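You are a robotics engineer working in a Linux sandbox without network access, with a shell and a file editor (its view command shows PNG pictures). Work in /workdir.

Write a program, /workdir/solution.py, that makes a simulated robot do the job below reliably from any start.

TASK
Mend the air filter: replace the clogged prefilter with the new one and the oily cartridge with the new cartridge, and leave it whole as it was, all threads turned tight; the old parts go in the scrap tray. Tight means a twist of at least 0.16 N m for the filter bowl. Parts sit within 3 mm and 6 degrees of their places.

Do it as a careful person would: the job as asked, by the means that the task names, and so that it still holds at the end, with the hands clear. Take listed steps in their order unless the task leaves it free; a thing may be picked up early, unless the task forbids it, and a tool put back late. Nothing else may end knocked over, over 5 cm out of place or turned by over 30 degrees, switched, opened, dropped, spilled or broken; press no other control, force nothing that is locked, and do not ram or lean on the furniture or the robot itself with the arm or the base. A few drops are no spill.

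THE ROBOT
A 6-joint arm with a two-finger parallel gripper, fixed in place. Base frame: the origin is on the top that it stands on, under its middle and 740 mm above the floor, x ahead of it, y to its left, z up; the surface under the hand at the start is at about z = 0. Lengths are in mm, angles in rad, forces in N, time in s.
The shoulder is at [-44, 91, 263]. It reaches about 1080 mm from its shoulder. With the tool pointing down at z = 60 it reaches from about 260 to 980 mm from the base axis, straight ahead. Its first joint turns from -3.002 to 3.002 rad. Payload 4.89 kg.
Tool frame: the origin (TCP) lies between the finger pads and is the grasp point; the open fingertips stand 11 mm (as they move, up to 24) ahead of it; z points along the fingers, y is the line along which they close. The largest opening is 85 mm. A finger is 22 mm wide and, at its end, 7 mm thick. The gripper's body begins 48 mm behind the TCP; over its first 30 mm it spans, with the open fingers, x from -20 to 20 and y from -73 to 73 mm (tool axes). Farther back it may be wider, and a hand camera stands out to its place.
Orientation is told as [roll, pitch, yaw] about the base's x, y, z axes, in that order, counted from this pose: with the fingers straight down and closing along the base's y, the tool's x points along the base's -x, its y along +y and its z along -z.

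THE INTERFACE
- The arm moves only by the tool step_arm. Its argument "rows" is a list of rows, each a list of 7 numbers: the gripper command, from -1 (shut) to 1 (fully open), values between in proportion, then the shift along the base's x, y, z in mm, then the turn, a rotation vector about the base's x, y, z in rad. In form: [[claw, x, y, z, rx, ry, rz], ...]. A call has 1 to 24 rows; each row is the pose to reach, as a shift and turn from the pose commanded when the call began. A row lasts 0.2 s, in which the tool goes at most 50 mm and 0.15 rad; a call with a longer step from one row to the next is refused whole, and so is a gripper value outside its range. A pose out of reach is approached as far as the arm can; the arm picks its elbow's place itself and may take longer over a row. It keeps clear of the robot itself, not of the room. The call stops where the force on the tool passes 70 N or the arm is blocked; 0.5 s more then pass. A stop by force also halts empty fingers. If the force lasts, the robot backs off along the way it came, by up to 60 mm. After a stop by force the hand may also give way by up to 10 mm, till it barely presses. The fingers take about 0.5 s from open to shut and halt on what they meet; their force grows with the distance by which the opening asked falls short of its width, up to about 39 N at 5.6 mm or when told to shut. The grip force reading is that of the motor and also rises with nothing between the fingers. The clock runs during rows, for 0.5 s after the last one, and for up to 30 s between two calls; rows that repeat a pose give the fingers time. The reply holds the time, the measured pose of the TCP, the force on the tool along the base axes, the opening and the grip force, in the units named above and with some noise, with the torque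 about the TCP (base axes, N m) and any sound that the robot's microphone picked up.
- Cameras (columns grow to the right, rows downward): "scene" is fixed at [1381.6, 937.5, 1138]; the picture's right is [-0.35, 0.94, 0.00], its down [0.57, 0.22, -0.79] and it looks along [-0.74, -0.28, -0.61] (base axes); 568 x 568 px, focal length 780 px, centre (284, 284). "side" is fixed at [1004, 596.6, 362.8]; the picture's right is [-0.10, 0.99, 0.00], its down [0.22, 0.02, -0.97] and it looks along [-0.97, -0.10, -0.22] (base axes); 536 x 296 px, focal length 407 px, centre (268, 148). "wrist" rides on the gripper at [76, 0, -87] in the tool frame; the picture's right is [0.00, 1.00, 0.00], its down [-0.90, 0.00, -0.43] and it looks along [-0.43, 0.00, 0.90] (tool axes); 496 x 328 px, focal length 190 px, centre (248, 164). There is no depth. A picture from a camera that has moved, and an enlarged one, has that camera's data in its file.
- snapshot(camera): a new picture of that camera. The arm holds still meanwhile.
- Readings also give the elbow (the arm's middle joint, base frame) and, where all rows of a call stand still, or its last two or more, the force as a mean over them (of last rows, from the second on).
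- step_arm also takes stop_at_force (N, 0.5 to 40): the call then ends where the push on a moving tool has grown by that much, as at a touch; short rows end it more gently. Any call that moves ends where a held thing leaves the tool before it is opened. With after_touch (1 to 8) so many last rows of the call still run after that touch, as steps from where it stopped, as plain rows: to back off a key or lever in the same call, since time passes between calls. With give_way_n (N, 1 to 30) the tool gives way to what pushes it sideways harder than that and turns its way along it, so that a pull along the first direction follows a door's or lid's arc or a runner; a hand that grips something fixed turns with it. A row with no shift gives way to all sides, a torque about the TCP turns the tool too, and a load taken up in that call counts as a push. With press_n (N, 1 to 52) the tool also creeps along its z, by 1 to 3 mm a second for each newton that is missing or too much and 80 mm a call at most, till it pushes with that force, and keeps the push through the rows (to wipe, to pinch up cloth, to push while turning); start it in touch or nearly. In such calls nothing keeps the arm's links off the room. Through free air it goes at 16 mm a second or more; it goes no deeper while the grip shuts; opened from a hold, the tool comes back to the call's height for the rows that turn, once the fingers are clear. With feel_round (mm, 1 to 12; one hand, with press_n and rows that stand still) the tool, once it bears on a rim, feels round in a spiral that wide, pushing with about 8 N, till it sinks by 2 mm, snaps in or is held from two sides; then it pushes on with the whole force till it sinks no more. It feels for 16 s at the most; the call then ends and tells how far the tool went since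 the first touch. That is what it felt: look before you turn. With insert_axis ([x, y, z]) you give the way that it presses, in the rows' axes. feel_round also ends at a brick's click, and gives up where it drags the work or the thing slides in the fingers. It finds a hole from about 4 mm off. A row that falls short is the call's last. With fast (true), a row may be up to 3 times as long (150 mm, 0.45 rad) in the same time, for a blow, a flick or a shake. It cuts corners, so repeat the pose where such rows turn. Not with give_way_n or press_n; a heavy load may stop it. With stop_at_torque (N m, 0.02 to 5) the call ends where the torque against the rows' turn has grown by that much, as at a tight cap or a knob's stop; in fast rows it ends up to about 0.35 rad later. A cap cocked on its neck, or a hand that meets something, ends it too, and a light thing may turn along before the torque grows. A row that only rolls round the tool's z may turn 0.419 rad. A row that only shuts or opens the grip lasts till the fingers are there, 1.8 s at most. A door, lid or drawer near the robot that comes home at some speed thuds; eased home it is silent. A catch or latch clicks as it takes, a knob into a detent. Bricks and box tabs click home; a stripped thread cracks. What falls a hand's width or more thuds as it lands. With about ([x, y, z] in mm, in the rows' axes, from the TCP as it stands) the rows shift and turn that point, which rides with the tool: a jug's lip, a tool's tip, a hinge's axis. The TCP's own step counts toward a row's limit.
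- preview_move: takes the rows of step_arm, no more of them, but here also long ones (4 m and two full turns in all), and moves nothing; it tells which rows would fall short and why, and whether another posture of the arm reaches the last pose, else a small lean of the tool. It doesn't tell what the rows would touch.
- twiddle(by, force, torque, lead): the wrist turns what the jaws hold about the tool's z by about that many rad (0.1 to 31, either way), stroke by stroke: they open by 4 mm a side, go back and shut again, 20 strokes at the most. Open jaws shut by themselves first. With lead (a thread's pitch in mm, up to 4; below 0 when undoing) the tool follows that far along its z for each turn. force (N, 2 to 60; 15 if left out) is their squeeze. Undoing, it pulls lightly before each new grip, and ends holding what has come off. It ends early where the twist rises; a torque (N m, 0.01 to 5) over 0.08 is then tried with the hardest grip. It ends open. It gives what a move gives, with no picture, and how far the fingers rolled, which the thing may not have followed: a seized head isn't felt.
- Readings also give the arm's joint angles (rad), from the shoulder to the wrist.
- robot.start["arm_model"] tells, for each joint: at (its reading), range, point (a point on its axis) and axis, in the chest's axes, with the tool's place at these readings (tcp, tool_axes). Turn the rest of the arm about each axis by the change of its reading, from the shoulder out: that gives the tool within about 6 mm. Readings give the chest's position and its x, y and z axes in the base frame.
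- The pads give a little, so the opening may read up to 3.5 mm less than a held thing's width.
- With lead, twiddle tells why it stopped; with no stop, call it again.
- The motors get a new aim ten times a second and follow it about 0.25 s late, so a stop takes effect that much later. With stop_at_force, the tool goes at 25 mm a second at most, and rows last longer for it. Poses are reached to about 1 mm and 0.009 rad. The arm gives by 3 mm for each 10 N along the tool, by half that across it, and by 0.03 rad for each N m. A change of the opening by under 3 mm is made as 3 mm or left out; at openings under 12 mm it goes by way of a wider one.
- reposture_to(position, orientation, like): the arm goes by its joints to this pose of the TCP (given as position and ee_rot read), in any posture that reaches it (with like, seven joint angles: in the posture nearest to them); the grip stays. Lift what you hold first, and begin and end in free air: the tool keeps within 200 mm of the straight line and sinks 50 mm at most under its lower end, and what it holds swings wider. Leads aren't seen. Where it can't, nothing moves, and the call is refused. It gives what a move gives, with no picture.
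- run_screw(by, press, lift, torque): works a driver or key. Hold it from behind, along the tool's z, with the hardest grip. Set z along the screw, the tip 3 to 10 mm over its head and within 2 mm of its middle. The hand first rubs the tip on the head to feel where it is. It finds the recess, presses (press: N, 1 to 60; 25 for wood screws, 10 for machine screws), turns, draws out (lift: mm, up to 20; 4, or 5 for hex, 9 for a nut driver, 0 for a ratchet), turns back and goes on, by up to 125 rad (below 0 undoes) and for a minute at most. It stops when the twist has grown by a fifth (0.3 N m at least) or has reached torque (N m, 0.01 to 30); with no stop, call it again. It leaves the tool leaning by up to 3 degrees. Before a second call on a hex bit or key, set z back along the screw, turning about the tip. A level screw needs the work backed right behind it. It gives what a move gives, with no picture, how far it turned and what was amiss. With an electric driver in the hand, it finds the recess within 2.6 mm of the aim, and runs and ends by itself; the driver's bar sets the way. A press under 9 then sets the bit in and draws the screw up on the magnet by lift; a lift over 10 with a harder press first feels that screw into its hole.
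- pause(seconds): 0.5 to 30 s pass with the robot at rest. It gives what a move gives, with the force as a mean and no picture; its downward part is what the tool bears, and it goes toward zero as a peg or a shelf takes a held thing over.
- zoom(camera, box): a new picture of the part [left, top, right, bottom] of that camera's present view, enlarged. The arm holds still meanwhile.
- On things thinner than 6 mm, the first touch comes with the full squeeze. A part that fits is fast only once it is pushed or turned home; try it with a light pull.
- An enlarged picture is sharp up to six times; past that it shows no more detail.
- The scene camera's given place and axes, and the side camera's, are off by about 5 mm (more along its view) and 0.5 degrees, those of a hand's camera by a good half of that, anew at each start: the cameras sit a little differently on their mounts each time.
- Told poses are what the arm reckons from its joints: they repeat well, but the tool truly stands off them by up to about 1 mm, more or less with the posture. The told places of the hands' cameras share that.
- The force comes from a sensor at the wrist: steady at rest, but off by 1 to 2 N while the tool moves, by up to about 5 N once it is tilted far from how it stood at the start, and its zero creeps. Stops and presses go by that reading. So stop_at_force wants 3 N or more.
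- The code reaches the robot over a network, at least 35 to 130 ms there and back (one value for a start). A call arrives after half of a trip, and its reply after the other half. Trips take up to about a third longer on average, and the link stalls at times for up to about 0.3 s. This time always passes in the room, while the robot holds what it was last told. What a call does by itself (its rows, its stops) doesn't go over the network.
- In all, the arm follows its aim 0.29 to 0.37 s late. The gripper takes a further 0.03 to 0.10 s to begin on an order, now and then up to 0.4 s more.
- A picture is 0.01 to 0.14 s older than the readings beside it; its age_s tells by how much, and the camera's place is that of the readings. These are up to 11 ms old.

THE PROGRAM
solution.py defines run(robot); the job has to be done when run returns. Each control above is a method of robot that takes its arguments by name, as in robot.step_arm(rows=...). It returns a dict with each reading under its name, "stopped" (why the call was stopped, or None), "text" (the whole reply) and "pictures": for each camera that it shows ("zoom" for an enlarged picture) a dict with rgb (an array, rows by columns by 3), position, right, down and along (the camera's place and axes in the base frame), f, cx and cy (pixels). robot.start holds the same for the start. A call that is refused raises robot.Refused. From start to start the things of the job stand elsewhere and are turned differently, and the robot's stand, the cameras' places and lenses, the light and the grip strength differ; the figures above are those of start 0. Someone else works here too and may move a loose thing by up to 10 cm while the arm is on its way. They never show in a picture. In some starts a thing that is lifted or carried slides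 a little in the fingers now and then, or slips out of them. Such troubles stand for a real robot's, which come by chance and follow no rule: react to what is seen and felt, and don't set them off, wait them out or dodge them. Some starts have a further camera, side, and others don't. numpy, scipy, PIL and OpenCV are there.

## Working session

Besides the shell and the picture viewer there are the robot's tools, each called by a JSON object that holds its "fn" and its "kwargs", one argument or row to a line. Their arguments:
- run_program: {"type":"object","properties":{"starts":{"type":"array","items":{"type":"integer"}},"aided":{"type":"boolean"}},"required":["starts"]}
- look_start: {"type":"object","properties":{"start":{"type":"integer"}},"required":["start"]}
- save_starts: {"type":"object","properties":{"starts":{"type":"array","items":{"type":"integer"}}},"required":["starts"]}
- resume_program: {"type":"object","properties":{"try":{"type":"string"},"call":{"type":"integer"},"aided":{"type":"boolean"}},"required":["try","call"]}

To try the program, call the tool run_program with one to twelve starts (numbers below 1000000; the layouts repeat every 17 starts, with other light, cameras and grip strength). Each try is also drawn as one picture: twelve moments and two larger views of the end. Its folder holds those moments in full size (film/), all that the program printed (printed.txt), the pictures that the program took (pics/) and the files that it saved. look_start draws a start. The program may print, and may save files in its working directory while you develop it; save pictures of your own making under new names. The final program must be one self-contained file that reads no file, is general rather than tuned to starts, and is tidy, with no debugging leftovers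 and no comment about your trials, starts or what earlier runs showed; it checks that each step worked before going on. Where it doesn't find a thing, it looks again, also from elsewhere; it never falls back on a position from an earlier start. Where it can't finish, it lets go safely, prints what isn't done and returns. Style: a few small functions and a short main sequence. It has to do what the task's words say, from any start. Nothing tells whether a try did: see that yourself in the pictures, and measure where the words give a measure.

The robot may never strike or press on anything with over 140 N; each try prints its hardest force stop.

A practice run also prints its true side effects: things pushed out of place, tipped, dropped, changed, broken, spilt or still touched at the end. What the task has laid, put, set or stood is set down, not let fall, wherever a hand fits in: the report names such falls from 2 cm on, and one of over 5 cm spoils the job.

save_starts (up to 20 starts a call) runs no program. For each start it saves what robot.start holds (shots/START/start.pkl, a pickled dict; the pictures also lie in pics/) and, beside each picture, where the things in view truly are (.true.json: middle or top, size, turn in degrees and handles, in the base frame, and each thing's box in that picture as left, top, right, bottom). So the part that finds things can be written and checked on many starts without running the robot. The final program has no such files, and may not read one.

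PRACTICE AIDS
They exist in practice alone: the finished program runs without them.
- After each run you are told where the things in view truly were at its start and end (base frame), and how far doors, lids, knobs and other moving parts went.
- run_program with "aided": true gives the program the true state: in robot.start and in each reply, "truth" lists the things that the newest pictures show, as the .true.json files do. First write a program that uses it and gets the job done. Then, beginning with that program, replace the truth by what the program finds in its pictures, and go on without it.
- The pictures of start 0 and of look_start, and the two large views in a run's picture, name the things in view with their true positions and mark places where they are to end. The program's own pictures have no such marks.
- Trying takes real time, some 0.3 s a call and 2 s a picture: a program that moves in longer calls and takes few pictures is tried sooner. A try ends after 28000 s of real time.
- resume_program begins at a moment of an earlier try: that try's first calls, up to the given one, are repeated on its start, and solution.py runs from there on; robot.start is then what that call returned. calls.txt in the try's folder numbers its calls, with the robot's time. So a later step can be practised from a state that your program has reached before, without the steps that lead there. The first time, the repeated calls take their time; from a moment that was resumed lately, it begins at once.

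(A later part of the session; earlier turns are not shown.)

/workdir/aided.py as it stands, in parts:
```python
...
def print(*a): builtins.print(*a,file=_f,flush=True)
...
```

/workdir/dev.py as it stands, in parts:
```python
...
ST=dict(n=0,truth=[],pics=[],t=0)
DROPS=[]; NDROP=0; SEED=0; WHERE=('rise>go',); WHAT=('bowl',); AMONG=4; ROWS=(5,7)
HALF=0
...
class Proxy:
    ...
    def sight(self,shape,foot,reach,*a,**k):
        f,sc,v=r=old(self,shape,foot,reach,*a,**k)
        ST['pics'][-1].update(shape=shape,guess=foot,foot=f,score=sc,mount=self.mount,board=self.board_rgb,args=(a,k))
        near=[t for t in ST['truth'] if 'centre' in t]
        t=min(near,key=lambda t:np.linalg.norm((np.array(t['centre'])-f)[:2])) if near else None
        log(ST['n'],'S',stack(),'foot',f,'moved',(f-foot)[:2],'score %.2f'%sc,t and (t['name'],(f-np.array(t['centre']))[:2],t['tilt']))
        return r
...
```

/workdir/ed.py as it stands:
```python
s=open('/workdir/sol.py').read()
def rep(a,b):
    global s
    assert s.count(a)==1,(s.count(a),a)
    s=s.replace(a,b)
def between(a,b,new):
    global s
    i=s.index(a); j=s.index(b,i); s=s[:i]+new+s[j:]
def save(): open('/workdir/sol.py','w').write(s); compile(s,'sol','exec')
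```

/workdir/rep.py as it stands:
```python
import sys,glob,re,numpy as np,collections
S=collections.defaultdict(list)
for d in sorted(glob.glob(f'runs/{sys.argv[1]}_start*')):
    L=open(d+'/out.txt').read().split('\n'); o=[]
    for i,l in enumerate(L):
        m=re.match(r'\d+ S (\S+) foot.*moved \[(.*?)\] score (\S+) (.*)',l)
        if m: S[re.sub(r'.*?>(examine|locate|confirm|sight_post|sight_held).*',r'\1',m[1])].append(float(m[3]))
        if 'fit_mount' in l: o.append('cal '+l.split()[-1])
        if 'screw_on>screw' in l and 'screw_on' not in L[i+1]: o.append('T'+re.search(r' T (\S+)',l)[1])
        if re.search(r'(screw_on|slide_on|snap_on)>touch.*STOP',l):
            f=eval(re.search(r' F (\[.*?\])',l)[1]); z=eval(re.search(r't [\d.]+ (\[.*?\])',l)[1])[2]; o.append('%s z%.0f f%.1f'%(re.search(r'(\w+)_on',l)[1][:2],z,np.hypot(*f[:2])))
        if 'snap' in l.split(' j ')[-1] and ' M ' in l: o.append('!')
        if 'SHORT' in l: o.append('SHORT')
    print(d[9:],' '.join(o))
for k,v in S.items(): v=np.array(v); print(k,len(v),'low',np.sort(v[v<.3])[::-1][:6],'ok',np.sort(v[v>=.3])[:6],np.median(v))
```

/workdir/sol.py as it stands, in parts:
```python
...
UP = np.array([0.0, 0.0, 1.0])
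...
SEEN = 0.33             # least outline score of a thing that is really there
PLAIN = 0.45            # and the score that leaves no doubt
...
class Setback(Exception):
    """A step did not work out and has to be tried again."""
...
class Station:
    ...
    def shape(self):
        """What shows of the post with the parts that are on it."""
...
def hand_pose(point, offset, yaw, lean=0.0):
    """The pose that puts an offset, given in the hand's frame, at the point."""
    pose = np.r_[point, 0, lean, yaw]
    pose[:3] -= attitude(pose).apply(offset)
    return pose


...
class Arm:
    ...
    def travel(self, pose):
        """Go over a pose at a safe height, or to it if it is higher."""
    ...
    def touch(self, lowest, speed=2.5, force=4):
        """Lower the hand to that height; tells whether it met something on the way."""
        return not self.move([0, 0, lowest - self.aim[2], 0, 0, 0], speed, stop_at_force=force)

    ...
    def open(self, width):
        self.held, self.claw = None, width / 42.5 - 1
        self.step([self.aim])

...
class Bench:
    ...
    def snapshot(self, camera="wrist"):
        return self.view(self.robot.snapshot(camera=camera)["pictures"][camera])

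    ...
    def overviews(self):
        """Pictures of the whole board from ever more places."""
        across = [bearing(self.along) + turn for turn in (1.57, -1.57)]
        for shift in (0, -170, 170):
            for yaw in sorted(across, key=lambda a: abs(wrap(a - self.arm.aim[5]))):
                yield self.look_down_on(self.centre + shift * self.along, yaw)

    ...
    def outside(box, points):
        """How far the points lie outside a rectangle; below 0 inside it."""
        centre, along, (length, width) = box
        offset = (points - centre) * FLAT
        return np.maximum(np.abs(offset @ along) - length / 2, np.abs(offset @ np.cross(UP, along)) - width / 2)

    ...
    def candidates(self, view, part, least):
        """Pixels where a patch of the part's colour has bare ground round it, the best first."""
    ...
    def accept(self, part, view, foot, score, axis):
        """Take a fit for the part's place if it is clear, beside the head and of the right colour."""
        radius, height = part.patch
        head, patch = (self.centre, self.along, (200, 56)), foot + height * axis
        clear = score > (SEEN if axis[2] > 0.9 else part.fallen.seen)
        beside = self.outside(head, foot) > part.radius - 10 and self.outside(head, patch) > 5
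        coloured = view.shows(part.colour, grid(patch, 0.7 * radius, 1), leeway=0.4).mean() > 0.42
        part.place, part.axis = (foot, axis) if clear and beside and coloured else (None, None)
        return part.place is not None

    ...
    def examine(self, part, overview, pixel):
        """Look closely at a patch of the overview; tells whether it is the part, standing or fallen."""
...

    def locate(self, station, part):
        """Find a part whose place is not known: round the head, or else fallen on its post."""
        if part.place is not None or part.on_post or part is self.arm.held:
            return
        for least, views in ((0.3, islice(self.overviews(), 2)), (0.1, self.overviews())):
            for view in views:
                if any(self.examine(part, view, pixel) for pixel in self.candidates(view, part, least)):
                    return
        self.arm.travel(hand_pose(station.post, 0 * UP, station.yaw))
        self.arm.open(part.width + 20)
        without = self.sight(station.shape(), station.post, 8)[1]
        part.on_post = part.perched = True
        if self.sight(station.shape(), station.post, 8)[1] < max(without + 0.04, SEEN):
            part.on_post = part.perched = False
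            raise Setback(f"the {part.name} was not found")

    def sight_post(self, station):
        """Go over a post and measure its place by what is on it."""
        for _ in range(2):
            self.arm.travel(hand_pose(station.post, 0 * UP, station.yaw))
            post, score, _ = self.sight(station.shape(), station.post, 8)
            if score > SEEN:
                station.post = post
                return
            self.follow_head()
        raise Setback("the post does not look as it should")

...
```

```bash
cd /workdir && awk '$1>=136 && $1<=151' runs/037_start60/out.txt | grep -v " V " | cut -c1-220; grep -h " S .*locate foot" runs/037*/out.txt | cut -c1-150; python - <<'EOF'
import glob,re
real=[];false=[]
for f in sorted(glob.glob('runs/0[23]*/out.txt')):
    for l in open(f):
        m=re.match(r'(\d+) L (\S+) foot.*axis \[(.*?)\] score (\S+) \(\'(.*?)\', array\(\[(.*?)\]\), (\d+)',l)
        if m and abs(float(m[3].split()[-1]))>0.03:
            d=[float(x) for x in m[6].split(',')]
            ok=m[5]=='filter bowl' and int(m[7])>60 and (d[0]**2+d[1]**2)**.5<12
            (real if ok else false).append((float(m[4]),f[5:17],m[1],m[2].split('>')[-1]))
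print('real',sorted(real)); print('false',sorted(false)[::-1][:14],len(false))
EOF
```

```text
136 L put_aside>pick_up>locate>examine foot [ 264.55 -555.55   34.16] axis [-0.01 -1.   -0.07] score 0.28 ('baffle', array([  1.04, -10.93, -76.17]), 0)
136 L put_aside>pick_up>locate>examine foot [ 265.79 -553.02   39.72] axis [-0.05 -0.98 -0.19] score 0.26 ('baffle', array([  0.42,  -7.6 , -76.31]), 0)
137 S put_aside>pick_up>locate>examine foot [  208.84 -1027.8      0.  ] moved [-5.55  1.5 ] score 0.17 ('ink', array([20.84, 17.2 ]), 0)
138 L put_aside>pick_up>locate>examine foot [  168.85 -1163.47    28.16] axis [ 0.34  0.94 -0.07] score 0.24 ('ink', array([ -2.79, -74.  , -12.16]), 0)
138 L put_aside>pick_up>locate>examine foot [  183.22 -1184.65    33.72] axis [ 0.26  0.95 -0.19] score 0.23 ('ink', array([  7.77, -94.73, -12.3 ]), 0)
140 M put_aside>pick_up>locate>overviews>look_down_on>travel>go 12  t 237.0 [187.3, -379.9, 339.6] [0.0, -0.002, 3.141] F [-0.5, -0.6, 0.5] T 0.0 w 0.0 j 1.555   
141 P put_aside>pick_up>locate>overviews>look_down_on>snapshot
142 S put_aside>pick_up>locate>examine foot [ 263.9  -628.94    6.  ] moved [0.65 6.85] score 0.31 ('baffle', array([  0.9 , -36.94]), 0)
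143 L put_aside>pick_up>locate>examine foot [ 259.89 -606.5    34.16] axis [ 0.03 -1.   -0.07] score 0.35 ('baffle', array([ -1.72, -61.86, -76.17]), 0)
143 L put_aside>pick_up>locate>examine foot [ 259.82 -600.96   39.72] axis [ 0.03 -0.98 -0.19] score 0.39 ('baffle', array([ -1.82, -55.58, -76.31]), 0)
144 S put_aside>pick_up>locate>examine foot [ 263.56 -450.08    6.  ] moved [ 0.3 -6.3] score 0.19 ('baffle', array([ 0.56, 57.92]), 0)
145 L put_aside>pick_up>locate>examine foot [ 255.72 -542.86   34.16] axis [ 0.07  0.99 -0.07] score 0.30 ('baffle', array([ -3.86,  12.4 , -76.17]), 0)
145 L put_aside>pick_up>locate>examine foot [ 253.3  -540.65   39.72] axis [ 0.03  0.98 -0.19] score 0.27 ('baffle', array([ -8.19,  13.96, -76.31]), 0)
146 S put_aside>pick_up>locate>examine foot [ 254.96 -124.47    0.  ] moved [1.9 2.7] score 0.11 ('new prefilter', array([-177.04,  184.53]), 0)
147 L put_aside>pick_up>locate>examine foot [170.24 -58.79  28.16] axis [ 1.   -0.06 -0.07] score 0.23 ('new prefilter', array([-214.47,  247.3 ,    1.84]), 0)
147 L put_aside>pick_up>locate>examine foot [175.21 -61.46  33.72] axis [ 0.98 -0.02 -0.19] score 0.25 ('new prefilter', array([-210.17,  246.54,    1.7 ]), 0)
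148 S put_aside>pick_up>locate>examine foot [247.1  -89.22   0.  ] moved [-8.   -0.75] score 0.17 ('new prefilter', array([-184.9 ,  219.78]), 0)
149 L put_aside>pick_up>locate>examine foot [171.04 -38.21  28.16] axis [ 0.99  0.1  -0.07] score 0.30 ('new prefilter', array([-213.81,  275.45,    1.84]), 0)
149 L put_aside>pick_up>locate>examine foot [172.67 -35.28  33.72] axis [ 0.98  0.02 -0.19] score 0.26 ('new prefilter', array([-212.7 ,  274.58,    1.7 ]), 0)
150 M put_aside>pick_up>take_from_bench>open 1  t 254.5 [187.2, -380.0, 339.5] [0.0, -0.002, 3.141] F [-0.7, -0.8, 0.5] T 0.0 w 67.0 j 1.555   
151 SAY Trying again: the hand cannot get at the bowl.
153 S scrap>locate foot [172.86 473.81   0.  ] moved [-0.1 -0.2] score 0.42 ('clogged prefilter', array([-0.14, -1.19]), 0)
154 S scrap>locate foot [172.66 473.91   0.  ] moved [-0.3 -0.1] score 0.57 ('clogged prefilter', array([-0.34, -1.09]), 0)
164 S put_aside>pick_up>locate foot [ 212.76 -458.45    0.  ] moved [-0.15 -0.5 ] score 0.42 ('baffle', array([-0.24, -0.45]), 0)
165 S put_aside>pick_up>locate foot [ 212.81 -458.2     0.  ] moved [-0.1  -0.25] score 0.56 ('baffle', array([-0.19, -0.2 ]), 0)
170 S put_aside>pick_up>locate foot [ 391.47 -263.31    0.  ] moved [-0.35  0.05] score 0.35 ('baffle', array([-0.53, -0.31]), 0)
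171 S put_aside>pick_up>locate foot [ 391.72 -263.26    0.  ] moved [-0.1  0.1] score 0.48 ('baffle', array([-0.28, -0.26]), 0)
167 S put_aside>pick_up>locate foot [ 391.3 -213.7    0. ] moved [-0.3  -0.35] score 0.36 ('baffle', array([-0.7, -0.7]), 0)
168 S put_aside>pick_up>locate foot [ 391.6  -213.65    0.  ] moved [ 0.  -0.3] score 0.51 ('baffle', array([-0.4 , -0.65]), 0)
170 S put_aside>pick_up>locate foot [173.04 474.08   0.  ] moved [ 0.25 -0.  ] score 0.38 ('baffle', array([0.04, 0.08]), 0)
171 S put_aside>pick_up>locate foot [172.79 473.93   0.  ] moved [ 0.   -0.15] score 0.55 ('baffle', array([-0.21, -0.07]), 0)
real [(0.2, '020_start0/o', '436', 'examine'), (0.27, '020_start6/o', '160', 'examine'), (0.28, '020_start6/o', '194', 'examine'), (0.28, '020_start6/o', '223', 'examine'), (0.28, '020_start6/o', '286', 'examine'), (0.28, '020_start6/o', '391', 'examine'), (0.28, '020_start6/o', '91', 'examine'), (0.29, '020_start6/o', '129', 'examine'), (0.29, '020_start6/o', '259', 'examine'), (0.29, '020_start6/o', '324', 'examine'), (0.29, '020_start6/o', '351', 'examine'), (0.29, '022_start35/', '635', 'examine'), (0.3, '025_start41/', '211', 'examine'), (0.3, '025_start41/', '218', 'confirm'), (0.31, '025_start41/', '216', 'confirm'), (0.35, '020_start7/o', '307', 'examine'), (0.35, '020_start7/o', '312', 'confirm'), (0.36, '020_start7/o', '314', 'confirm'), (0.37, '020_start2/o', '112', 'examine'), (0.38, '020_start0/o', '468', 'examine'), (0.38, '020_start2/o', '100', 'examine'), (0.38, '020_start2/o', '106', 'examine'), (0.38, '020_start2/o', '118', 'examine'), (0.38, '020_start2/o', '94', 'examine'), (0.39, '020_start0/o', '444', 'examine'), (0.39, '020_start0/o', '456', 'examine'), (0.39, '020_start0/o', '462', 'examine'), (0.39, '025_start41/', '211', 'examine'),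 (0.4, '020_start0/o', '450', 'examine'), (0.41, '020_start12/', '242', 'examine'), (0.43, '020_start12/', '230', 'examine'), (0.43, '020_start12/', '254', 'examine'), (0.43, '020_start12/', '276', 'examine'), (0.45, '020_start12/', '264', 'examine'), (0.46, '020_start10/', '339', 'examine'), (0.47, '020_start10/', '333', 'examine'), (0.47, '020_start10/', '355', 'examine'), (0.47, '020_start10/', '361', 'examine'), (0.48, '020_start10/', '347', 'examine')]
false [(0.39, '037_start60/', '345', 'examine'), (0.39, '037_start60/', '277', 'examine'), (0.39, '037_start60/', '143', 'examine'), (0.39, '022_start35/', '607', 'examine'), (0.39, '022_start35/', '536', 'examine'), (0.39, '022_start35/', '465', 'examine'), (0.38, '037_start60/', '411', 'examine'), (0.38, '037_start60/', '211', 'examine'), (0.38, '022_start35/', '688', 'examine'), (0.38, '022_start35/', '678', 'examine'), (0.38, '020_start6/o', '401', 'examine'), (0.38, '020_start6/o', '338', 'examine'), (0.38, '020_start6/o', '206', 'examine'), (0.38, '020_start6/o', '196', 'examine')] 932
```

```bash
cd /workdir && python - <<'EOF'
import ed
ed.between('''    def locate(self, station, part):''','''    def sight_post''','''    def fell_on_post(self, station, part):
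        """Look whether a lost part sits on its post, and note it if so."""
        self.arm.travel(hand_pose(station.post, 0 * UP, station.yaw))
        self.arm.open(part.width + 20)
        without = self.sight(station.shape(), station.post, 8)[1]
        part.on_post = part.perched = True
        with_it = self.sight(station.shape(), station.post, 8)[1]
        part.on_post = part.perched = with_it > max(without + 0.04, SEEN)
        return part.on_post

    def locate(self, station, part):
        """Find a part whose place is not known: on its post if that is open, or else round the head."""
        if part.place is not None or part.on_post or part is self.arm.held:
            return
        if not station.bowl.on_post and self.fell_on_post(station, part):
            return
        for least, views in ((0.3, islice(self.overviews(), 2)), (0.1, self.overviews())):
            for view in views:
                if any(self.examine(part, view, pixel) for pixel in self.candidates(view, part, least)):
                    return
        raise Setback(f"the {part.name} was not found")

''')
ed.rep('''        clear = score > (SEEN if axis[2] > 0.9 else part.fallen.seen)
''','''        least = SEEN if axis[2] > 0.9 else part.fallen.seen
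        clear = score > (least if self.outside(self.board, foot) < 120 else PLAIN)
''')
ed.save()
EOF
sed "s/NDROP=0/NDROP=1/; s/HALF=0/HALF=1/; s/ROWS=(5,7)/ROWS=(2,7)/; s/^PLAN=.*/PLAN=[('bowl',1)]*4+[('baffle',1),('baffle',2),('bowl',2),('new prefilter',1)]/" dev.py > solution.py; python rep.py 037
```

```text
start55 cal 0.089 ! T0.26
start57 cal 0.082 ! T0.27
start58 cal 0.059 ! T0.29
start60 cal 0.068
start61 cal 0.052 ! T0.23
start63 cal 0.084 ! T0.25
locate 240 low [0.29 0.29 0.29 0.29 0.28 0.28] ok [0.3  0.3  0.3  0.31 0.31 0.31] 0.18
sight_post 37 low [] ok [0.44 0.45 0.47 0.47 0.48 0.48] 0.56
confirm 34 low [0.03] ok [0.45 0.46 0.48 0.49 0.49 0.5 ] 0.625
sight_held 32 low [] ok [0.32 0.33 0.33 0.34 0.34 0.35] 0.405
```

{"fn": "run_program", "kwargs": {
  "starts": [60,62,65,66,70,74,75,77],
  "aided": true
}}

```text
start 60: the program ran to its end; ended at 446 s after 280 calls; force stops 0; side effects: none; picture: runs/038_start60/film.png
truly, at the start (base frame, mm): new prefilter middle [432.0, -309.0, 23.0], turned 4.0 degrees; new cartridge middle [404.0, -403.0, 23.0], turned 149.0 degrees; baffle middle [263.0, -508.0, 107.0], turned -90.0 degrees; filter bowl middle [263.0, -508.0, 104.0], turned -90.0 degrees; baffle middle [263.0, -592.0, 107.0], turned -90.0 degrees; filter bowl middle [263.0, -592.0, 104.0], turned -90.0 degrees; clogged prefilter middle [263.0, -508.0, 82.0], turned -90.0 degrees; oily cartridge middle [263.0, -592.0, 82.0], turned -90.0 degrees; f scrap top [373.0, -765.0, 10.0], turned -90.0 degrees; air filter leaflet middle [581.0, -557.0, 133.0], turned -91.0 degrees; pad box middle [223.0, -45.0, 14.0], turned -2.0 degrees
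truly, at the end (base frame, mm): new prefilter middle [264.0, -508.0, 82.0], turned -73.0 degrees; new cartridge middle [404.0, -403.0, 23.0], turned 149.0 degrees; baffle middle [263.0, -508.0, 107.0], turned -90.0 degrees; filter bowl middle [263.0, -508.0, 104.0], turned -5.0 degrees; baffle middle [263.0, -592.0, 107.0], turned -90.0 degrees; filter bowl middle [263.0, -592.0, 104.0], turned -90.0 degrees; clogged prefilter middle [371.0, -781.0, 27.0], turned -90.0 degrees; oily cartridge middle [263.0, -592.0, 82.0], turned -90.0 degrees; f scrap top [373.0, -765.0, 10.0], turned -90.0 degrees; filter head middle [263.0, -550.0, 57.0], turned -90.0 degrees; air filter board middle [308.0, -550.0, 3.0], turned -90.0 degrees; scrap tray middle [373.0, -765.0, 20.0], turned -90.0 degrees; air filter leaflet middle [581.0, -557.0, 133.0], turned -91.0 degrees
83 FORCED DROP bowl ['travel', 'rise', 'go']
84 Trying again: the bowl slipped out of the fingers.
HALF DONE
calls 280 t 445.6

start 62: the program ran to its end; ended at 455 s after 279 calls; force stops 0; side effects: none; picture: runs/038_start62/film.png
truly, at the start (base frame, mm): new prefilter middle [432.0, -294.0, 23.0], turned 161.0 degrees; new cartridge middle [430.0, -422.0, 23.0], turned -174.0 degrees; baffle middle [263.0, -508.0, 107.0], turned -90.0 degrees; filter bowl middle [263.0, -508.0, 104.0], turned -90.0 degrees; baffle middle [263.0, -592.0, 107.0], turned -90.0 degrees; filter bowl middle [263.0, -592.0, 104.0], turned -90.0 degrees; clogged prefilter middle [263.0, -508.0, 82.0], turned -90.0 degrees; oily cartridge middle [263.0, -592.0, 82.0], turned -90.0 degrees; f scrap top [373.0, -765.0, 10.0], turned -90.0 degrees; filter head middle [263.0, -550.0, 57.0],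 turned -90.0 degrees; air filter board middle [308.0, -550.0, 3.0], turned -90.0 degrees
truly, at the end (base frame, mm): new prefilter middle [264.0, -508.0, 82.0], turned 66.0 degrees; new cartridge middle [430.0, -422.0, 23.0], turned -175.0 degrees; baffle middle [264.0, -508.0, 107.0], turned -90.0 degrees; filter bowl middle [264.0, -508.0, 104.0], turned -6.0 degrees; baffle middle [264.0, -592.0, 107.0], turned -90.0 degrees; filter bowl middle [264.0, -592.0, 104.0], turned -90.0 degrees; clogged prefilter middle [369.0, -782.0, 27.0], turned -89.0 degrees; oily cartridge middle [264.0, -592.0, 82.0], turned -90.0 degrees; f scrap top [373.0, -765.0, 10.0], turned -90.0 degrees; filter head middle [264.0, -550.0, 57.0], turned -90.0 degrees; air filter board middle [308.0, -550.0, 3.0], turned -90.0 degrees; air filter leaflet middle [574.0, -552.0, 133.0], turned -93.0 degrees; scrap tray middle [373.0, -765.0, 20.0], turned -90.0 degrees
83 FORCED DROP bowl ['travel', 'rise', 'go']
84 Trying again: the bowl slipped out of the fingers.
HALF DONE
calls 279 t 455.1

start 65: the program ran to its end; ended at 441 s after 284 calls; force stops 0; side effects: none; picture: runs/038_start65/film.png
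truly, at the start (base frame, mm): new prefilter middle [106.0, 399.0, 23.0], turned -131.0 degrees; new cartridge middle [122.0, 558.0, 23.0], turned -144.0 degrees; baffle middle [173.0, 474.0, 107.0], turned 45.0 degrees; filter bowl middle [173.0, 474.0, 104.0], turned 45.0 degrees; baffle middle [233.0, 534.0, 107.0], turned 45.0 degrees; filter bowl middle [233.0, 534.0, 104.0], turned 45.0 degrees; clogged prefilter middle [173.0, 474.0, 82.0], turned 45.0 degrees; oily cartridge middle [233.0, 534.0, 82.0], turned 45.0 degrees; f scrap top [277.0, 734.0, 10.0], turned 45.0 degrees; air filter leaflet middle [7.0, 753.0, 133.0], turned 45.0 degrees; air filter board middle [171.0, 536.0, 3.0], turned 45.0 degrees; filter head middle [203.0, 504.0, 57.0], turned 45.0 degrees; scrap tray middle [277.0, 734.0, 20.0], turned 45.0 degrees
truly, at the end (base frame, mm): new prefilter middle [172.0, 476.0, 82.0], turned -131.0 degrees; new cartridge middle [122.0, 559.0, 23.0], turned -144.0 degrees; baffle middle [172.0, 476.0, 107.0], turned 54.0 degrees; filter bowl middle [172.0, 476.0, 104.0], turned -19.0 degrees; baffle middle [232.0, 536.0, 107.0], turned 45.0 degrees; filter bowl middle [232.0, 536.0, 104.0], turned 45.0 degrees; clogged prefilter middle [259.0, 713.0, 27.0], turned 46.0 degrees; oily cartridge middle [232.0, 536.0, 82.0], turned 45.0 degrees; f scrap top [277.0, 735.0, 10.0], turned 45.0 degrees; filter head middle [202.0, 506.0, 57.0], turned 45.0 degrees; air filter board middle [171.0, 537.0, 3.0], turned 45.0 degrees; scrap tray middle [277.0, 735.0, 20.0], turned 45.0 degrees; air filter leaflet middle [7.0, 753.0, 133.0], turned 45.0 degrees
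78 FORCED DROP bowl ['travel', 'rise', 'go']
79 Trying again: the bowl slipped out of the fingers.
HALF DONE
calls 284 t 440.5

start 66: the program ran to its end; ended at 435 s after 277 calls; force stops 0; side effects: none; picture: runs/038_start66/film.png
truly, at the start (base frame, mm): new prefilter middle [33.0, 375.0, 23.0], turned 151.0 degrees; new cartridge middle [47.0, 530.0, 23.0], turned 107.0 degrees; baffle middle [173.0, 475.0, 107.0], turned 45.0 degrees; filter bowl middle [173.0, 475.0, 104.0], turned 45.0 degrees; baffle middle [233.0, 534.0, 107.0], turned 45.0 degrees; filter bowl middle [233.0, 534.0, 104.0], turned 45.0 degrees; clogged prefilter middle [173.0, 475.0, 82.0], turned 45.0 degrees; oily cartridge middle [233.0, 534.0, 82.0], turned 45.0 degrees; f scrap top [277.0, 734.0, 10.0], turned 45.0 degrees; filter head middle [203.0, 504.0, 57.0], turned 45.0 degrees; air filter board middle [171.0, 536.0, 3.0], turned 45.0 degrees; air filter leaflet middle [52.0, 793.0, 133.0], turned 42.0 degrees
truly, at the end (base frame, mm): new prefilter middle [174.0, 474.0, 82.0], turned 116.0 degrees; new cartridge middle [47.0, 530.0, 23.0], turned 107.0 degrees; baffle middle [173.0, 474.0, 107.0], turned 45.0 degrees; filter bowl middle [173.0, 474.0, 104.0], turned 126.0 degrees; baffle middle [233.0, 534.0, 107.0], turned 45.0 degrees; filter bowl middle [233.0, 534.0, 104.0], turned 45.0 degrees; clogged prefilter middle [259.0, 713.0, 27.0], turned 60.0 degrees; oily cartridge middle [233.0, 534.0, 82.0], turned 45.0 degrees; f scrap top [277.0, 734.0, 10.0], turned 45.0 degrees; filter head middle [203.0, 504.0, 57.0], turned 45.0 degrees; air filter board middle [171.0, 536.0, 3.0], turned 45.0 degrees; scrap tray middle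 [277.0, 734.0, 20.0], turned 45.0 degrees; air filter leaflet middle [52.0, 793.0, 133.0], turned 42.0 degrees
82 FORCED DROP bowl ['travel', 'rise', 'go']
83 Trying again: the bowl slipped out of the fingers.
HALF DONE
calls 277 t 434.6

start 70: the program ran to its end; ended at 457 s after 290 calls; force stops 0; side effects: none; picture: runs/038_start70/film.png
truly, at the start (base frame, mm): new prefilter middle [443.0, -296.0, 23.0], turned 140.0 degrees; new cartridge middle [381.0, -477.0, 23.0], turned 18.0 degrees; baffle middle [263.0, -508.0, 107.0], turned -90.0 degrees; filter bowl middle [263.0, -508.0, 104.0], turned -90.0 degrees; baffle middle [263.0, -592.0, 107.0], turned -90.0 degrees; filter bowl middle [263.0, -592.0, 104.0], turned -90.0 degrees; clogged prefilter middle [263.0, -508.0, 82.0], turned -90.0 degrees; oily cartridge middle [263.0, -592.0, 82.0], turned -90.0 degrees; f scrap top [373.0, -765.0, 10.0], turned -90.0 degrees; filter head middle [263.0, -550.0, 57.0], turned -90.0 degrees; air filter board middle [308.0, -550.0, 3.0], turned -90.0 degrees; air filter leaflet middle [569.0, -551.0, 133.0], turned -90.0 degrees
truly, at the end (base frame, mm): new prefilter middle [262.0, -509.0, 82.0], turned 50.0 degrees; new cartridge middle [381.0, -477.0, 23.0], turned 18.0 degrees; baffle middle [262.0, -509.0, 107.0], turned -97.0 degrees; filter bowl middle [262.0, -509.0, 104.0], turned 42.0 degrees; baffle middle [262.0, -593.0, 107.0], turned -90.0 degrees; filter bowl middle [262.0, -593.0, 104.0], turned -90.0 degrees; clogged prefilter middle [370.0, -783.0, 27.0], turned -106.0 degrees; oily cartridge middle [262.0, -593.0, 82.0], turned -90.0 degrees; f scrap top [373.0, -765.0, 10.0], turned -90.0 degrees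; filter head middle [262.0, -551.0, 57.0], turned -90.0 degrees; air filter board middle [308.0, -550.0, 3.0], turned -90.0 degrees; air filter leaflet middle [569.0, -551.0, 133.0], turned -90.0 degrees; scrap tray middle [373.0, -765.0, 20.0], turned -90.0 degrees
103 FORCED DROP baffle ['travel', 'rise', 'go']
104 Trying again: the baffle slipped out of the fingers.
HALF DONE
calls 290 t 457.2

start 74: the program ran to its end; ended at 447 s after 279 calls; force stops 0; side effects: none; picture: runs/038_start74/film.png
truly, at the start (base frame, mm): new prefilter middle [165.0, -322.0, 23.0], turned 88.0 degrees; new cartridge middle [354.0, -367.0, 23.0], turned 159.0 degrees; baffle middle [213.0, -458.0, 107.0], turned -90.0 degrees; filter bowl middle [213.0, -458.0, 104.0], turned -90.0 degrees; baffle middle [213.0, -542.0, 107.0], turned -90.0 degrees; filter bowl middle [213.0, -542.0, 104.0], turned -90.0 degrees; clogged prefilter middle [213.0, -458.0, 82.0], turned -90.0 degrees; oily cartridge middle [213.0, -542.0, 82.0], turned -90.0 degrees; f scrap top [323.0, -715.0, 10.0], turned -90.0 degrees; filter head middle [213.0, -500.0, 57.0], turned -90.0 degrees; air filter board middle [258.0, -500.0, 3.0], turned -90.0 degrees; scrap tray middle [323.0, -715.0, 20.0], turned -90.0 degrees; air filter leaflet middle [524.0, -495.0, 133.0], turned -89.0 degrees
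truly, at the end (base frame, mm): new prefilter middle [214.0, -457.0, 82.0], turned 88.0 degrees; new cartridge middle [354.0, -367.0, 23.0], turned 159.0 degrees; baffle middle [214.0, -457.0, 107.0], turned -82.0 degrees; filter bowl middle [214.0, -457.0, 104.0], turned 0.0 degrees; baffle middle [213.0, -541.0, 107.0], turned -90.0 degrees; filter bowl middle [213.0, -541.0, 104.0], turned -90.0 degrees; clogged prefilter middle [321.0, -733.0, 27.0], turned -90.0 degrees; oily cartridge middle [213.0, -541.0, 82.0], turned -90.0 degrees; f scrap top [323.0, -715.0, 10.0], turned -90.0 degrees; filter head middle [214.0, -499.0, 57.0], turned -90.0 degrees; air filter board middle [258.0, -500.0, 3.0], turned -90.0 degrees; air filter leaflet middle [524.0, -495.0, 133.0], turned -89.0 degrees; scrap tray middle [323.0, -715.0, 20.0], turned -90.0 degrees
84 FORCED DROP bowl ['travel', 'rise', 'go']
85 Trying again: the bowl slipped out of the fingers.
HALF DONE
calls 279 t 447.4

start 75: the program ran to its end; ended at 567 s after 327 calls; force stops 2, the hardest at 85 N; side effects: none; picture: runs/038_start75/film.png
truly, at the start (base frame, mm): new prefilter middle [571.0, -240.0, 23.0], turned 30.0 degrees; new cartridge middle [391.0, -399.0, 23.0], turned -151.0 degrees; baffle middle [392.0, -263.0, 107.0], turned 180.0 degrees; filter bowl middle [392.0, -263.0, 104.0], turned 180.0 degrees; baffle middle [308.0, -263.0, 107.0], turned 180.0 degrees; filter bowl middle [308.0, -263.0, 104.0], turned 180.0 degrees; clogged prefilter middle [392.0, -263.0, 82.0], turned 180.0 degrees; oily cartridge middle [308.0, -263.0, 82.0], turned 180.0 degrees; f scrap top [135.0, -373.0, 10.0], turned 180.0 degrees; scrap tray middle [135.0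, -373.0, 20.0], turned 180.0 degrees; air filter leaflet middle [340.0, -573.0, 133.0], turned 179.0 degrees; filter head middle [350.0, -263.0, 57.0], turned 180.0 degrees; air filter board middle [350.0, -308.0, 3.0], turned 180.0 degrees
truly, at the end (base frame, mm): new prefilter middle [396.0, -264.0, 82.0], turned 42.0 degrees; new cartridge middle [392.0, -399.0, 23.0], turned -151.0 degrees; baffle middle [396.0, -264.0, 107.0], turned 67.0 degrees; filter bowl middle [396.0, -264.0, 104.0], turned -48.0 degrees; baffle middle [312.0, -264.0, 107.0], turned 180.0 degrees; filter bowl middle [312.0, -264.0, 104.0], turned 180.0 degrees; clogged prefilter middle [166.0, -371.0, 27.0], turned 174.0 degrees; oily cartridge middle [313.0, -264.0, 82.0], turned 180.0 degrees; f scrap top [137.0, -373.0, 10.0], turned 180.0 degrees; filter head middle [354.0, -264.0, 57.0], turned 180.0 degrees; air filter board middle [352.0, -308.0, 3.0], turned 180.0 degrees; air filter leaflet middle [340.0, -573.0, 133.0], turned 179.0 degrees; scrap tray middle [137.0, -373.0, 20.0], turned 180.0 degrees
132 FORCED DROP new prefilter ['travel', 'rise', 'go']
133 Trying again: the new prefilter slipped out of the fingers.
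158 Trying again: the arm was stopped (stopped in row 10: the force on the tool passed its limit at 70 N (the readings are from after the stop); the commanded pose is now the measured one).
162 Trying again: the arm was stopped (stopped in row 10: the force on the tool passed its limit at 85 N (the readings are from after the stop); the commanded pose is now the measured one).
194 Trying again: the baffle is not where it was.
HALF DONE
calls 327 t 567.1

start 77: the program ran to its end; ended at 456 s after 281 calls; force stops 0; side effects: none; picture: runs/038_start77/film.png
truly, at the start (base frame, mm): new prefilter middle [432.0, -309.0, 23.0], turned 4.0 degrees; new cartridge middle [404.0, -403.0, 23.0], turned 149.0 degrees; baffle middle [263.0, -508.0, 107.0], turned -90.0 degrees; filter bowl middle [263.0, -508.0, 104.0], turned -90.0 degrees; baffle middle [263.0, -592.0, 107.0], turned -90.0 degrees; filter bowl middle [263.0, -592.0, 104.0], turned -90.0 degrees; clogged prefilter middle [263.0, -508.0, 82.0], turned -90.0 degrees; oily cartridge middle [263.0, -592.0, 82.0], turned -90.0 degrees; f scrap top [373.0, -765.0, 10.0], turned -90.0 degrees; filter head middle [263.0, -550.0, 57.0], turned -90.0 degrees; air filter board middle [308.0, -550.0, 3.0], turned -90.0 degrees; air filter leaflet middle [581.0, -557.0, 133.0], turned -91.0 degrees; pad box middle [223.0, -45.0, 14.0], turned -2.0 degrees
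truly, at the end (base frame, mm): new prefilter middle [265.0, -508.0, 82.0], turned -74.0 degrees; new cartridge middle [404.0, -403.0, 23.0], turned 149.0 degrees; baffle middle [264.0, -508.0, 107.0], turned -90.0 degrees; filter bowl middle [264.0, -508.0, 104.0], turned -6.0 degrees; baffle middle [264.0, -592.0, 107.0], turned -90.0 degrees; filter bowl middle [264.0, -592.0, 104.0], turned -90.0 degrees; clogged prefilter middle [371.0, -782.0, 27.0], turned -89.0 degrees; oily cartridge middle [264.0, -592.0, 82.0], turned -90.0 degrees; f scrap top [374.0, -765.0, 10.0], turned -90.0 degrees; filter head middle [264.0, -550.0, 57.0], turned -90.0 degrees; air filter board middle [308.0, -550.0, 3.0], turned -90.0 degrees; scrap tray middle [374.0, -765.0, 20.0], turned -90.0 degrees; air filter leaflet middle [581.0, -557.0, 133.0], turned -91.0 degrees
86 FORCED DROP bowl ['travel', 'rise', 'go']
87 Trying again: the bowl slipped out of the fingers.
HALF DONE
calls 281 t 456.1
```

```bash
cd /workdir && awk '$1>=145 && $1<=176' runs/038_start75/out.txt | grep -v " V " | cut -c1-250; ls runs/038_start75/film
```

```text
146 M mount>fetch>pick_up>take_from_bench>travel>go 20  t 244.0 [545.3, -288.8, 227.4] [0.002, 0.0, 1.194] F [-0.1, 0.0, 1.0] T 0.01 w 46.4 j -1.969   
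147 M mount>fetch>pick_up>take_from_bench>travel>go 10  t 246.8 [613.9, -271.3, 189.2] [0.002, 0.0, 2.157] F [-0.3, 0.6, 0.1] T 0.0 w 46.4 j -2.831   
148 L mount>fetch>pick_up>take_from_bench>confirm foot [ 603.64 -259.42   18.5 ] axis [ 0.56 -0.83  0.  ] score 0.66 ('new prefilter', array([ 1.08, -0.55,  0.5 ]), 90)
149 M mount>fetch>pick_up>take_from_bench>go 7  t 249.2 [613.1, -273.4, 67.9] [0.002, 0.0, 2.157] F [-0.8, -0.2, 0.4] T 0.0 w 46.4 j -2.834   
150 L mount>fetch>pick_up>take_from_bench>confirm foot [ 603.44 -258.87   18.5 ] axis [ 0.56 -0.83  0.  ] score 0.53 ('new prefilter', array([0.88, 0.  , 0.5 ]), 90)
151 M mount>fetch>pick_up>take_from_bench>go 4  t 251.0 [613.1, -273.4, 68.0] [0.002, 0.0, 2.157] F [-0.7, 0.2, 0.2] T 0.0 w 46.4 j -2.834   
152 M mount>fetch>pick_up>take_from_bench>touch 9 {'stop_at_force': 8} t 253.5 [612.5, -273.2, 31.6] [0.002, 0.0, 2.157] F [-0.4, 0.0, -0.3] T 0.01 w 46.4 j -2.834   
153 M mount>fetch>pick_up>take_from_bench>close_on 1  t 254.7 [612.5, -273.1, 31.8] [0.002, 0.0, 2.157] F [-0.4, 0.3, 0.8] T 0.0 w 24.1 j -2.834   
155 M mount>fetch>park>set_down>travel>rise>go 12  t 258.2 [612.5, -273.1, 198.5] [0.002, 0.0, 2.157] F [0.0, -0.2, 0.0] T -0.01 w 24.1 j -2.834   
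156 M mount>fetch>park>set_down>travel>go 20  t 263.0 [249.2, -266.6, 321.5] [0.0, 1.086, -0.394] F [-0.9, -0.2, -0.4] T 0.03 w 24.1 j -0.309   
157 M mount>fetch>park>set_down>travel>go 6  t 264.9 [194.3, -265.6, 340.2] [0.004, 1.253, -0.778] F [0.4, -0.2, -0.1] T 0.12 w 24.1 j -0.147   
158 M mount>fetch>park>set_down>go 11  t 267.4 [193.0, -267.1, 61.9] [0.072, 1.248, -0.724] F [-3.2, -1.1, 1.1] T -0.11 w 24.1 j -0.169 STOP stopped in row 10: the force on the tool passed its limit at 70 N (the  
158 SAY Trying again: the arm was stopped (stopped in row 10: the force on the tool passed its limit at 70 N (the readings are from after the stop); the commanded pose is now the measured one).
160 M mount>fetch>park>set_down>travel>rise>go 17  t 271.9 [192.3, -266.9, 340.2] [0.065, 1.253, -0.728] F [-0.6, -0.6, -0.3] T -0.01 w 24.1 j -0.166   
161 M mount>fetch>park>set_down>travel>go 4  t 273.5 [193.4, -266.1, 340.2] [0.009, 1.253, -0.771] F [-0.7, -1.3, -0.2] T -0.09 w 24.1 j -0.15   
162 M mount>fetch>park>set_down>go 11  t 276.0 [192.7, -266.6, 62.2] [0.056, 1.25, -0.737] F [-0.1, -0.6, 1.8] T 0.01 w 24.1 j -0.164 STOP stopped in row 10: the force on the tool passed its limit at 85 N (the  
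162 SAY Trying again: the arm was stopped (stopped in row 10: the force on the tool passed its limit at 85 N (the readings are from after the stop); the commanded pose is now the measured one).
164 M mount>fetch>park>set_down>travel>rise>go 17  t 280.5 [192.9, -266.8, 340.3] [0.049, 1.255, -0.743] F [-0.3, -0.2, -0.9] T 0.05 w 24.1 j -0.161   
165 M mount>fetch>park>set_down>travel>go 4  t 282.0 [194.0, -266.1, 340.3] [0.001, 1.255, -0.782] F [-1.0, 0.0, 0.1] T 0.02 w 24.1 j -0.147   
166 M mount>fetch>park>set_down>go 11  t 285.0 [193.8, -267.6, 54.4] [0.171, 1.183, -0.627] F [-5.8, -2.1, 31.5] T -0.13 w 24.1 j -0.239   
167 M mount>fetch>park>set_down>touch 18 {'stop_at_force': 4} t 286.0 [193.9, -267.7, 52.8] [0.199, 1.168, -0.601] F [-1.2, -0.2, 3.5] T 0.05 w 24.1 j -0.258 STOP stopped in row 3: the force on the tool changed by as much as was aske  
168 M mount>fetch>park>set_down>open 1  t 287.2 [192.0, -266.9, 52.3] [0.189, 1.173, -0.609] F [-9.0, -0.1, 0.0] T -0.05 w 41.2 j -0.253   
169 M mount>fetch>park>set_down>rise>go 18  t 291.6 [194.4, -267.3, 341.0] [0.18, 1.178, -0.618] F [-1.1, -0.6, 0.0] T -0.06 w 42.0 j -0.246   
170 M mount>fetch>pick_up>take_from_bench>open 1  t 292.5 [194.4, -267.3, 340.9] [0.18, 1.178, -0.618] F [-1.1, -0.2, -0.1] T -0.03 w 46.0 j -0.246   
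172 M mount>fetch>pick_up>take_from_bench>travel>go 12  t 295.8 [188.7, -261.8, 340.7] [0.002, 0.0, -0.782] F [0.0, -0.2, 0.1] T 0.01 w 46.0 j -0.81   
173 S mount>fetch>pick_up>take_from_bench>confirm foot [ 201.89 -263.43    6.  ] moved [13.25 -2.2 ] score 0.44 ('new prefilter', array([-0.11,  0.57]), 0)
174 M mount>fetch>pick_up>take_from_bench>go 10  t 298.6 [201.4, -263.3, 76.6] [0.002, 0.0, -0.782] F [0.3, 0.8, 1.3] T -0.01 w 46.0 j -0.761   
175 S mount>fetch>pick_up>take_from_bench>confirm foot [ 202.74 -263.98    6.  ] moved [ 0.85 -0.55] score 0.58 ('new prefilter', array([0.74, 0.02]), 0)
176 M mount>fetch>pick_up>take_from_bench>go 4  t 300.3 [202.1, -263.8, 76.3] [0.002, 0.001, -0.782] F [0.0, 0.6, 0.9] T -0.02 w 46.0 j -0.759   
00_0s.png
01_16s.png
02_44s.png
03_69s.png
04_97s.png
05_126s.png
06_174s.png
07_216s.png
08_272s.png
09_350s.png
10_459s.png
11_567s.png
```

View /workdir/runs/038_start75/film.png

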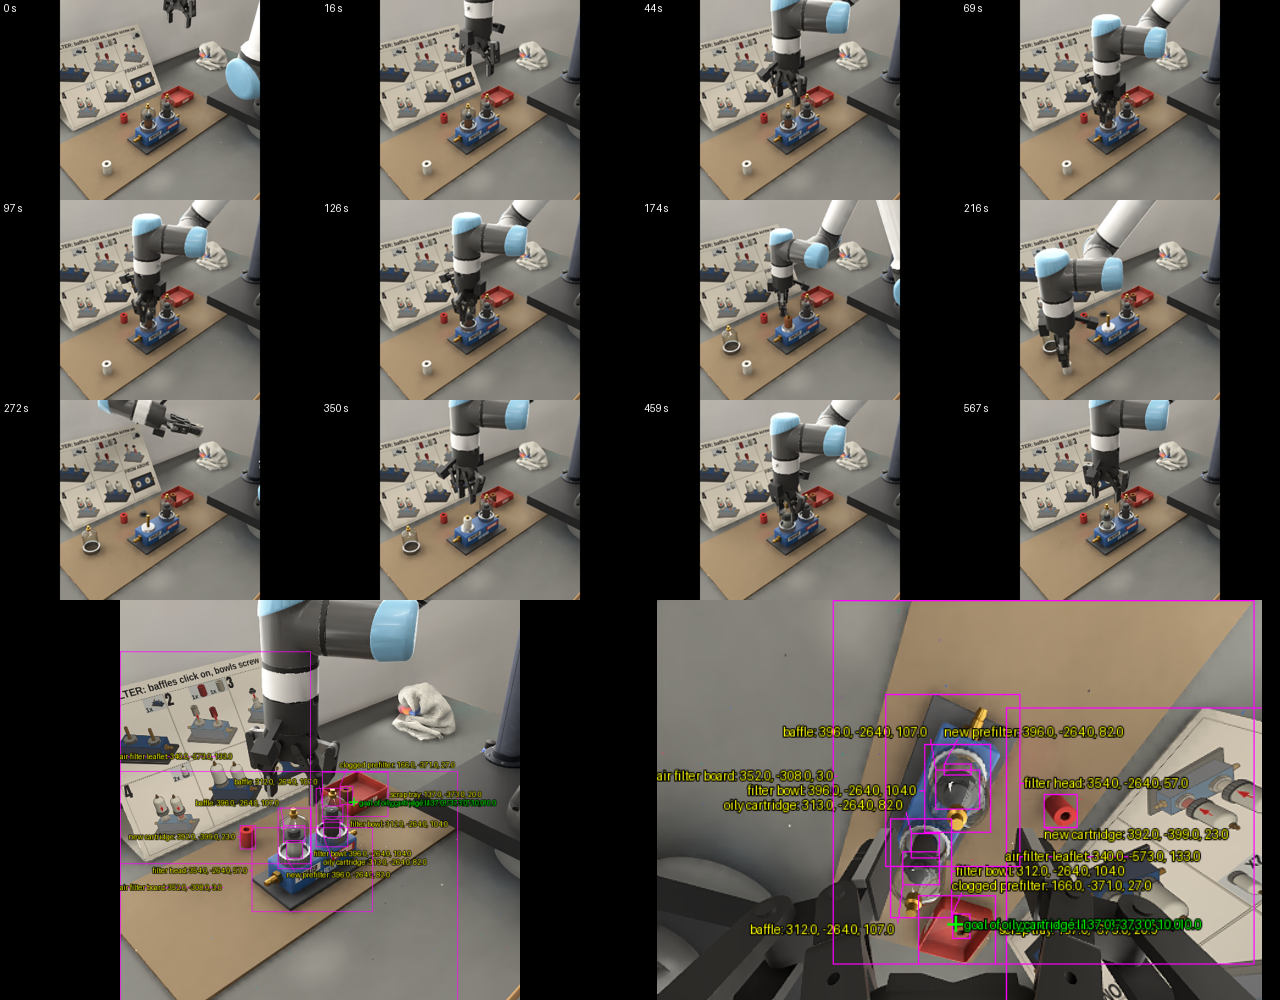

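```bash
cd /workdir; cat > solution.py <<'EOF'
from PIL import Image
import numpy as np
def run(robot):
    o=robot.step_arm(rows=[[-1,0,0,-40*i,0,0,0] for i in range(1,6)])
    for k in range(2):
        o=robot.step_arm(rows=[[-1,0,0,-5*i,0,0,0] for i in range(1,15)],stop_at_force=8)
        print(o['position'],o['ee_rot'],o['force'],o['torque'],o['elbow'],o['stopped'])
        if o['stopped']: break
    ims=[robot.snapshot(camera=c)['pictures'][c]['rgb'] for c in ('scene','side','wrist') if c in robot.start['pictures'] or c!='side']
    H=max(i.shape[0] for i in ims)
    Image.fromarray(np.hstack([np.pad(i,((0,H-i.shape[0]),(0,0),(0,0))) for i in ims]).astype('uint8')).save('/tmp/touch.png')
    Image.fromarray(np.hstack([np.pad(i,((0,H-i.shape[0]),(0,0),(0,0))) for i in ims]).astype('uint8')).save('touch.png')
EOF
```

```text
(no output)
```

{"fn": "resume_program", "kwargs": {
  "try": "038_start75",
  "call": 157,
  "aided": true
}}

```text
start 75: the program ran to its end; ended at 269 s after 4 calls; force stops 0; side effects: f new0 is still touched; f bowl1 is still touched; picture: runs/039_start75/film.png
truly, at the start (base frame, mm): new prefilter middle [571.0, -240.0, 23.0], turned 30.0 degrees; new cartridge middle [391.0, -399.0, 23.0], turned -151.0 degrees; baffle middle [392.0, -263.0, 107.0], turned 180.0 degrees; filter bowl middle [392.0, -263.0, 104.0], turned 180.0 degrees; baffle middle [308.0, -263.0, 107.0], turned 180.0 degrees; filter bowl middle [308.0, -263.0, 104.0], turned 180.0 degrees; clogged prefilter middle [392.0, -263.0, 82.0], turned 180.0 degrees; oily cartridge middle [308.0, -263.0, 82.0], turned 180.0 degrees; f scrap top [135.0, -373.0, 10.0], turned 180.0 degrees; scrap tray middle [135.0, -373.0, 20.0],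 turned 180.0 degrees; air filter leaflet middle [340.0, -573.0, 133.0], turned 179.0 degrees; filter head middle [350.0, -263.0, 57.0], turned 180.0 degrees; air filter board middle [350.0, -308.0, 3.0], turned 180.0 degrees
truly, at the end (base frame, mm): new prefilter middle [185.0, -257.0, 111.0], turned 159.0 degrees; new cartridge middle [391.0, -399.0, 23.0], turned -151.0 degrees; baffle middle [309.0, -386.0, 13.0], turned -54.0 degrees; filter bowl middle [555.0, -351.0, 54.0], turned -72.0 degrees; baffle middle [308.0, -263.0, 107.0], turned -180.0 degrees; filter bowl middle [308.0, -263.0, 104.0], turned -180.0 degrees; clogged prefilter middle [164.0, -371.0, 27.0], turned 174.0 degrees; oily cartridge middle [308.0, -263.0, 82.0], turned -180.0 degrees; f scrap top [135.0, -373.0, 10.0], turned 180.0 degrees; scrap tray middle [135.0, -373.0, 20.0], turned 180.0 degrees; filter head middle [350.0, -263.0, 57.0], turned -180.0 degrees; air filter board middle [350.0, -308.0, 3.0], turned 180.0 degrees; air filter leaflet middle [340.0, -573.0, 133.0], turned 179.0 degrees; ink middle [-145.0, -188.0, 37.0], turned 180.0 degrees; fixative middle [-180.0, -258.0, 37.0], turned 180.0 degrees; thinner middle [-215.0, -193.0, 37.0], turned 180.0 degrees
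[193.8, -266.5, 115.8] [0.028, 1.246, -0.758] [-1.7, -0.8, 0.0] [-0.14, -0.16, -0.06] [149.0, -229.2, 610.0] stopped in row 7: the force on the tool changed by as much as was asked; the commanded pose now lies on the row's line, as far along as the tool got
```

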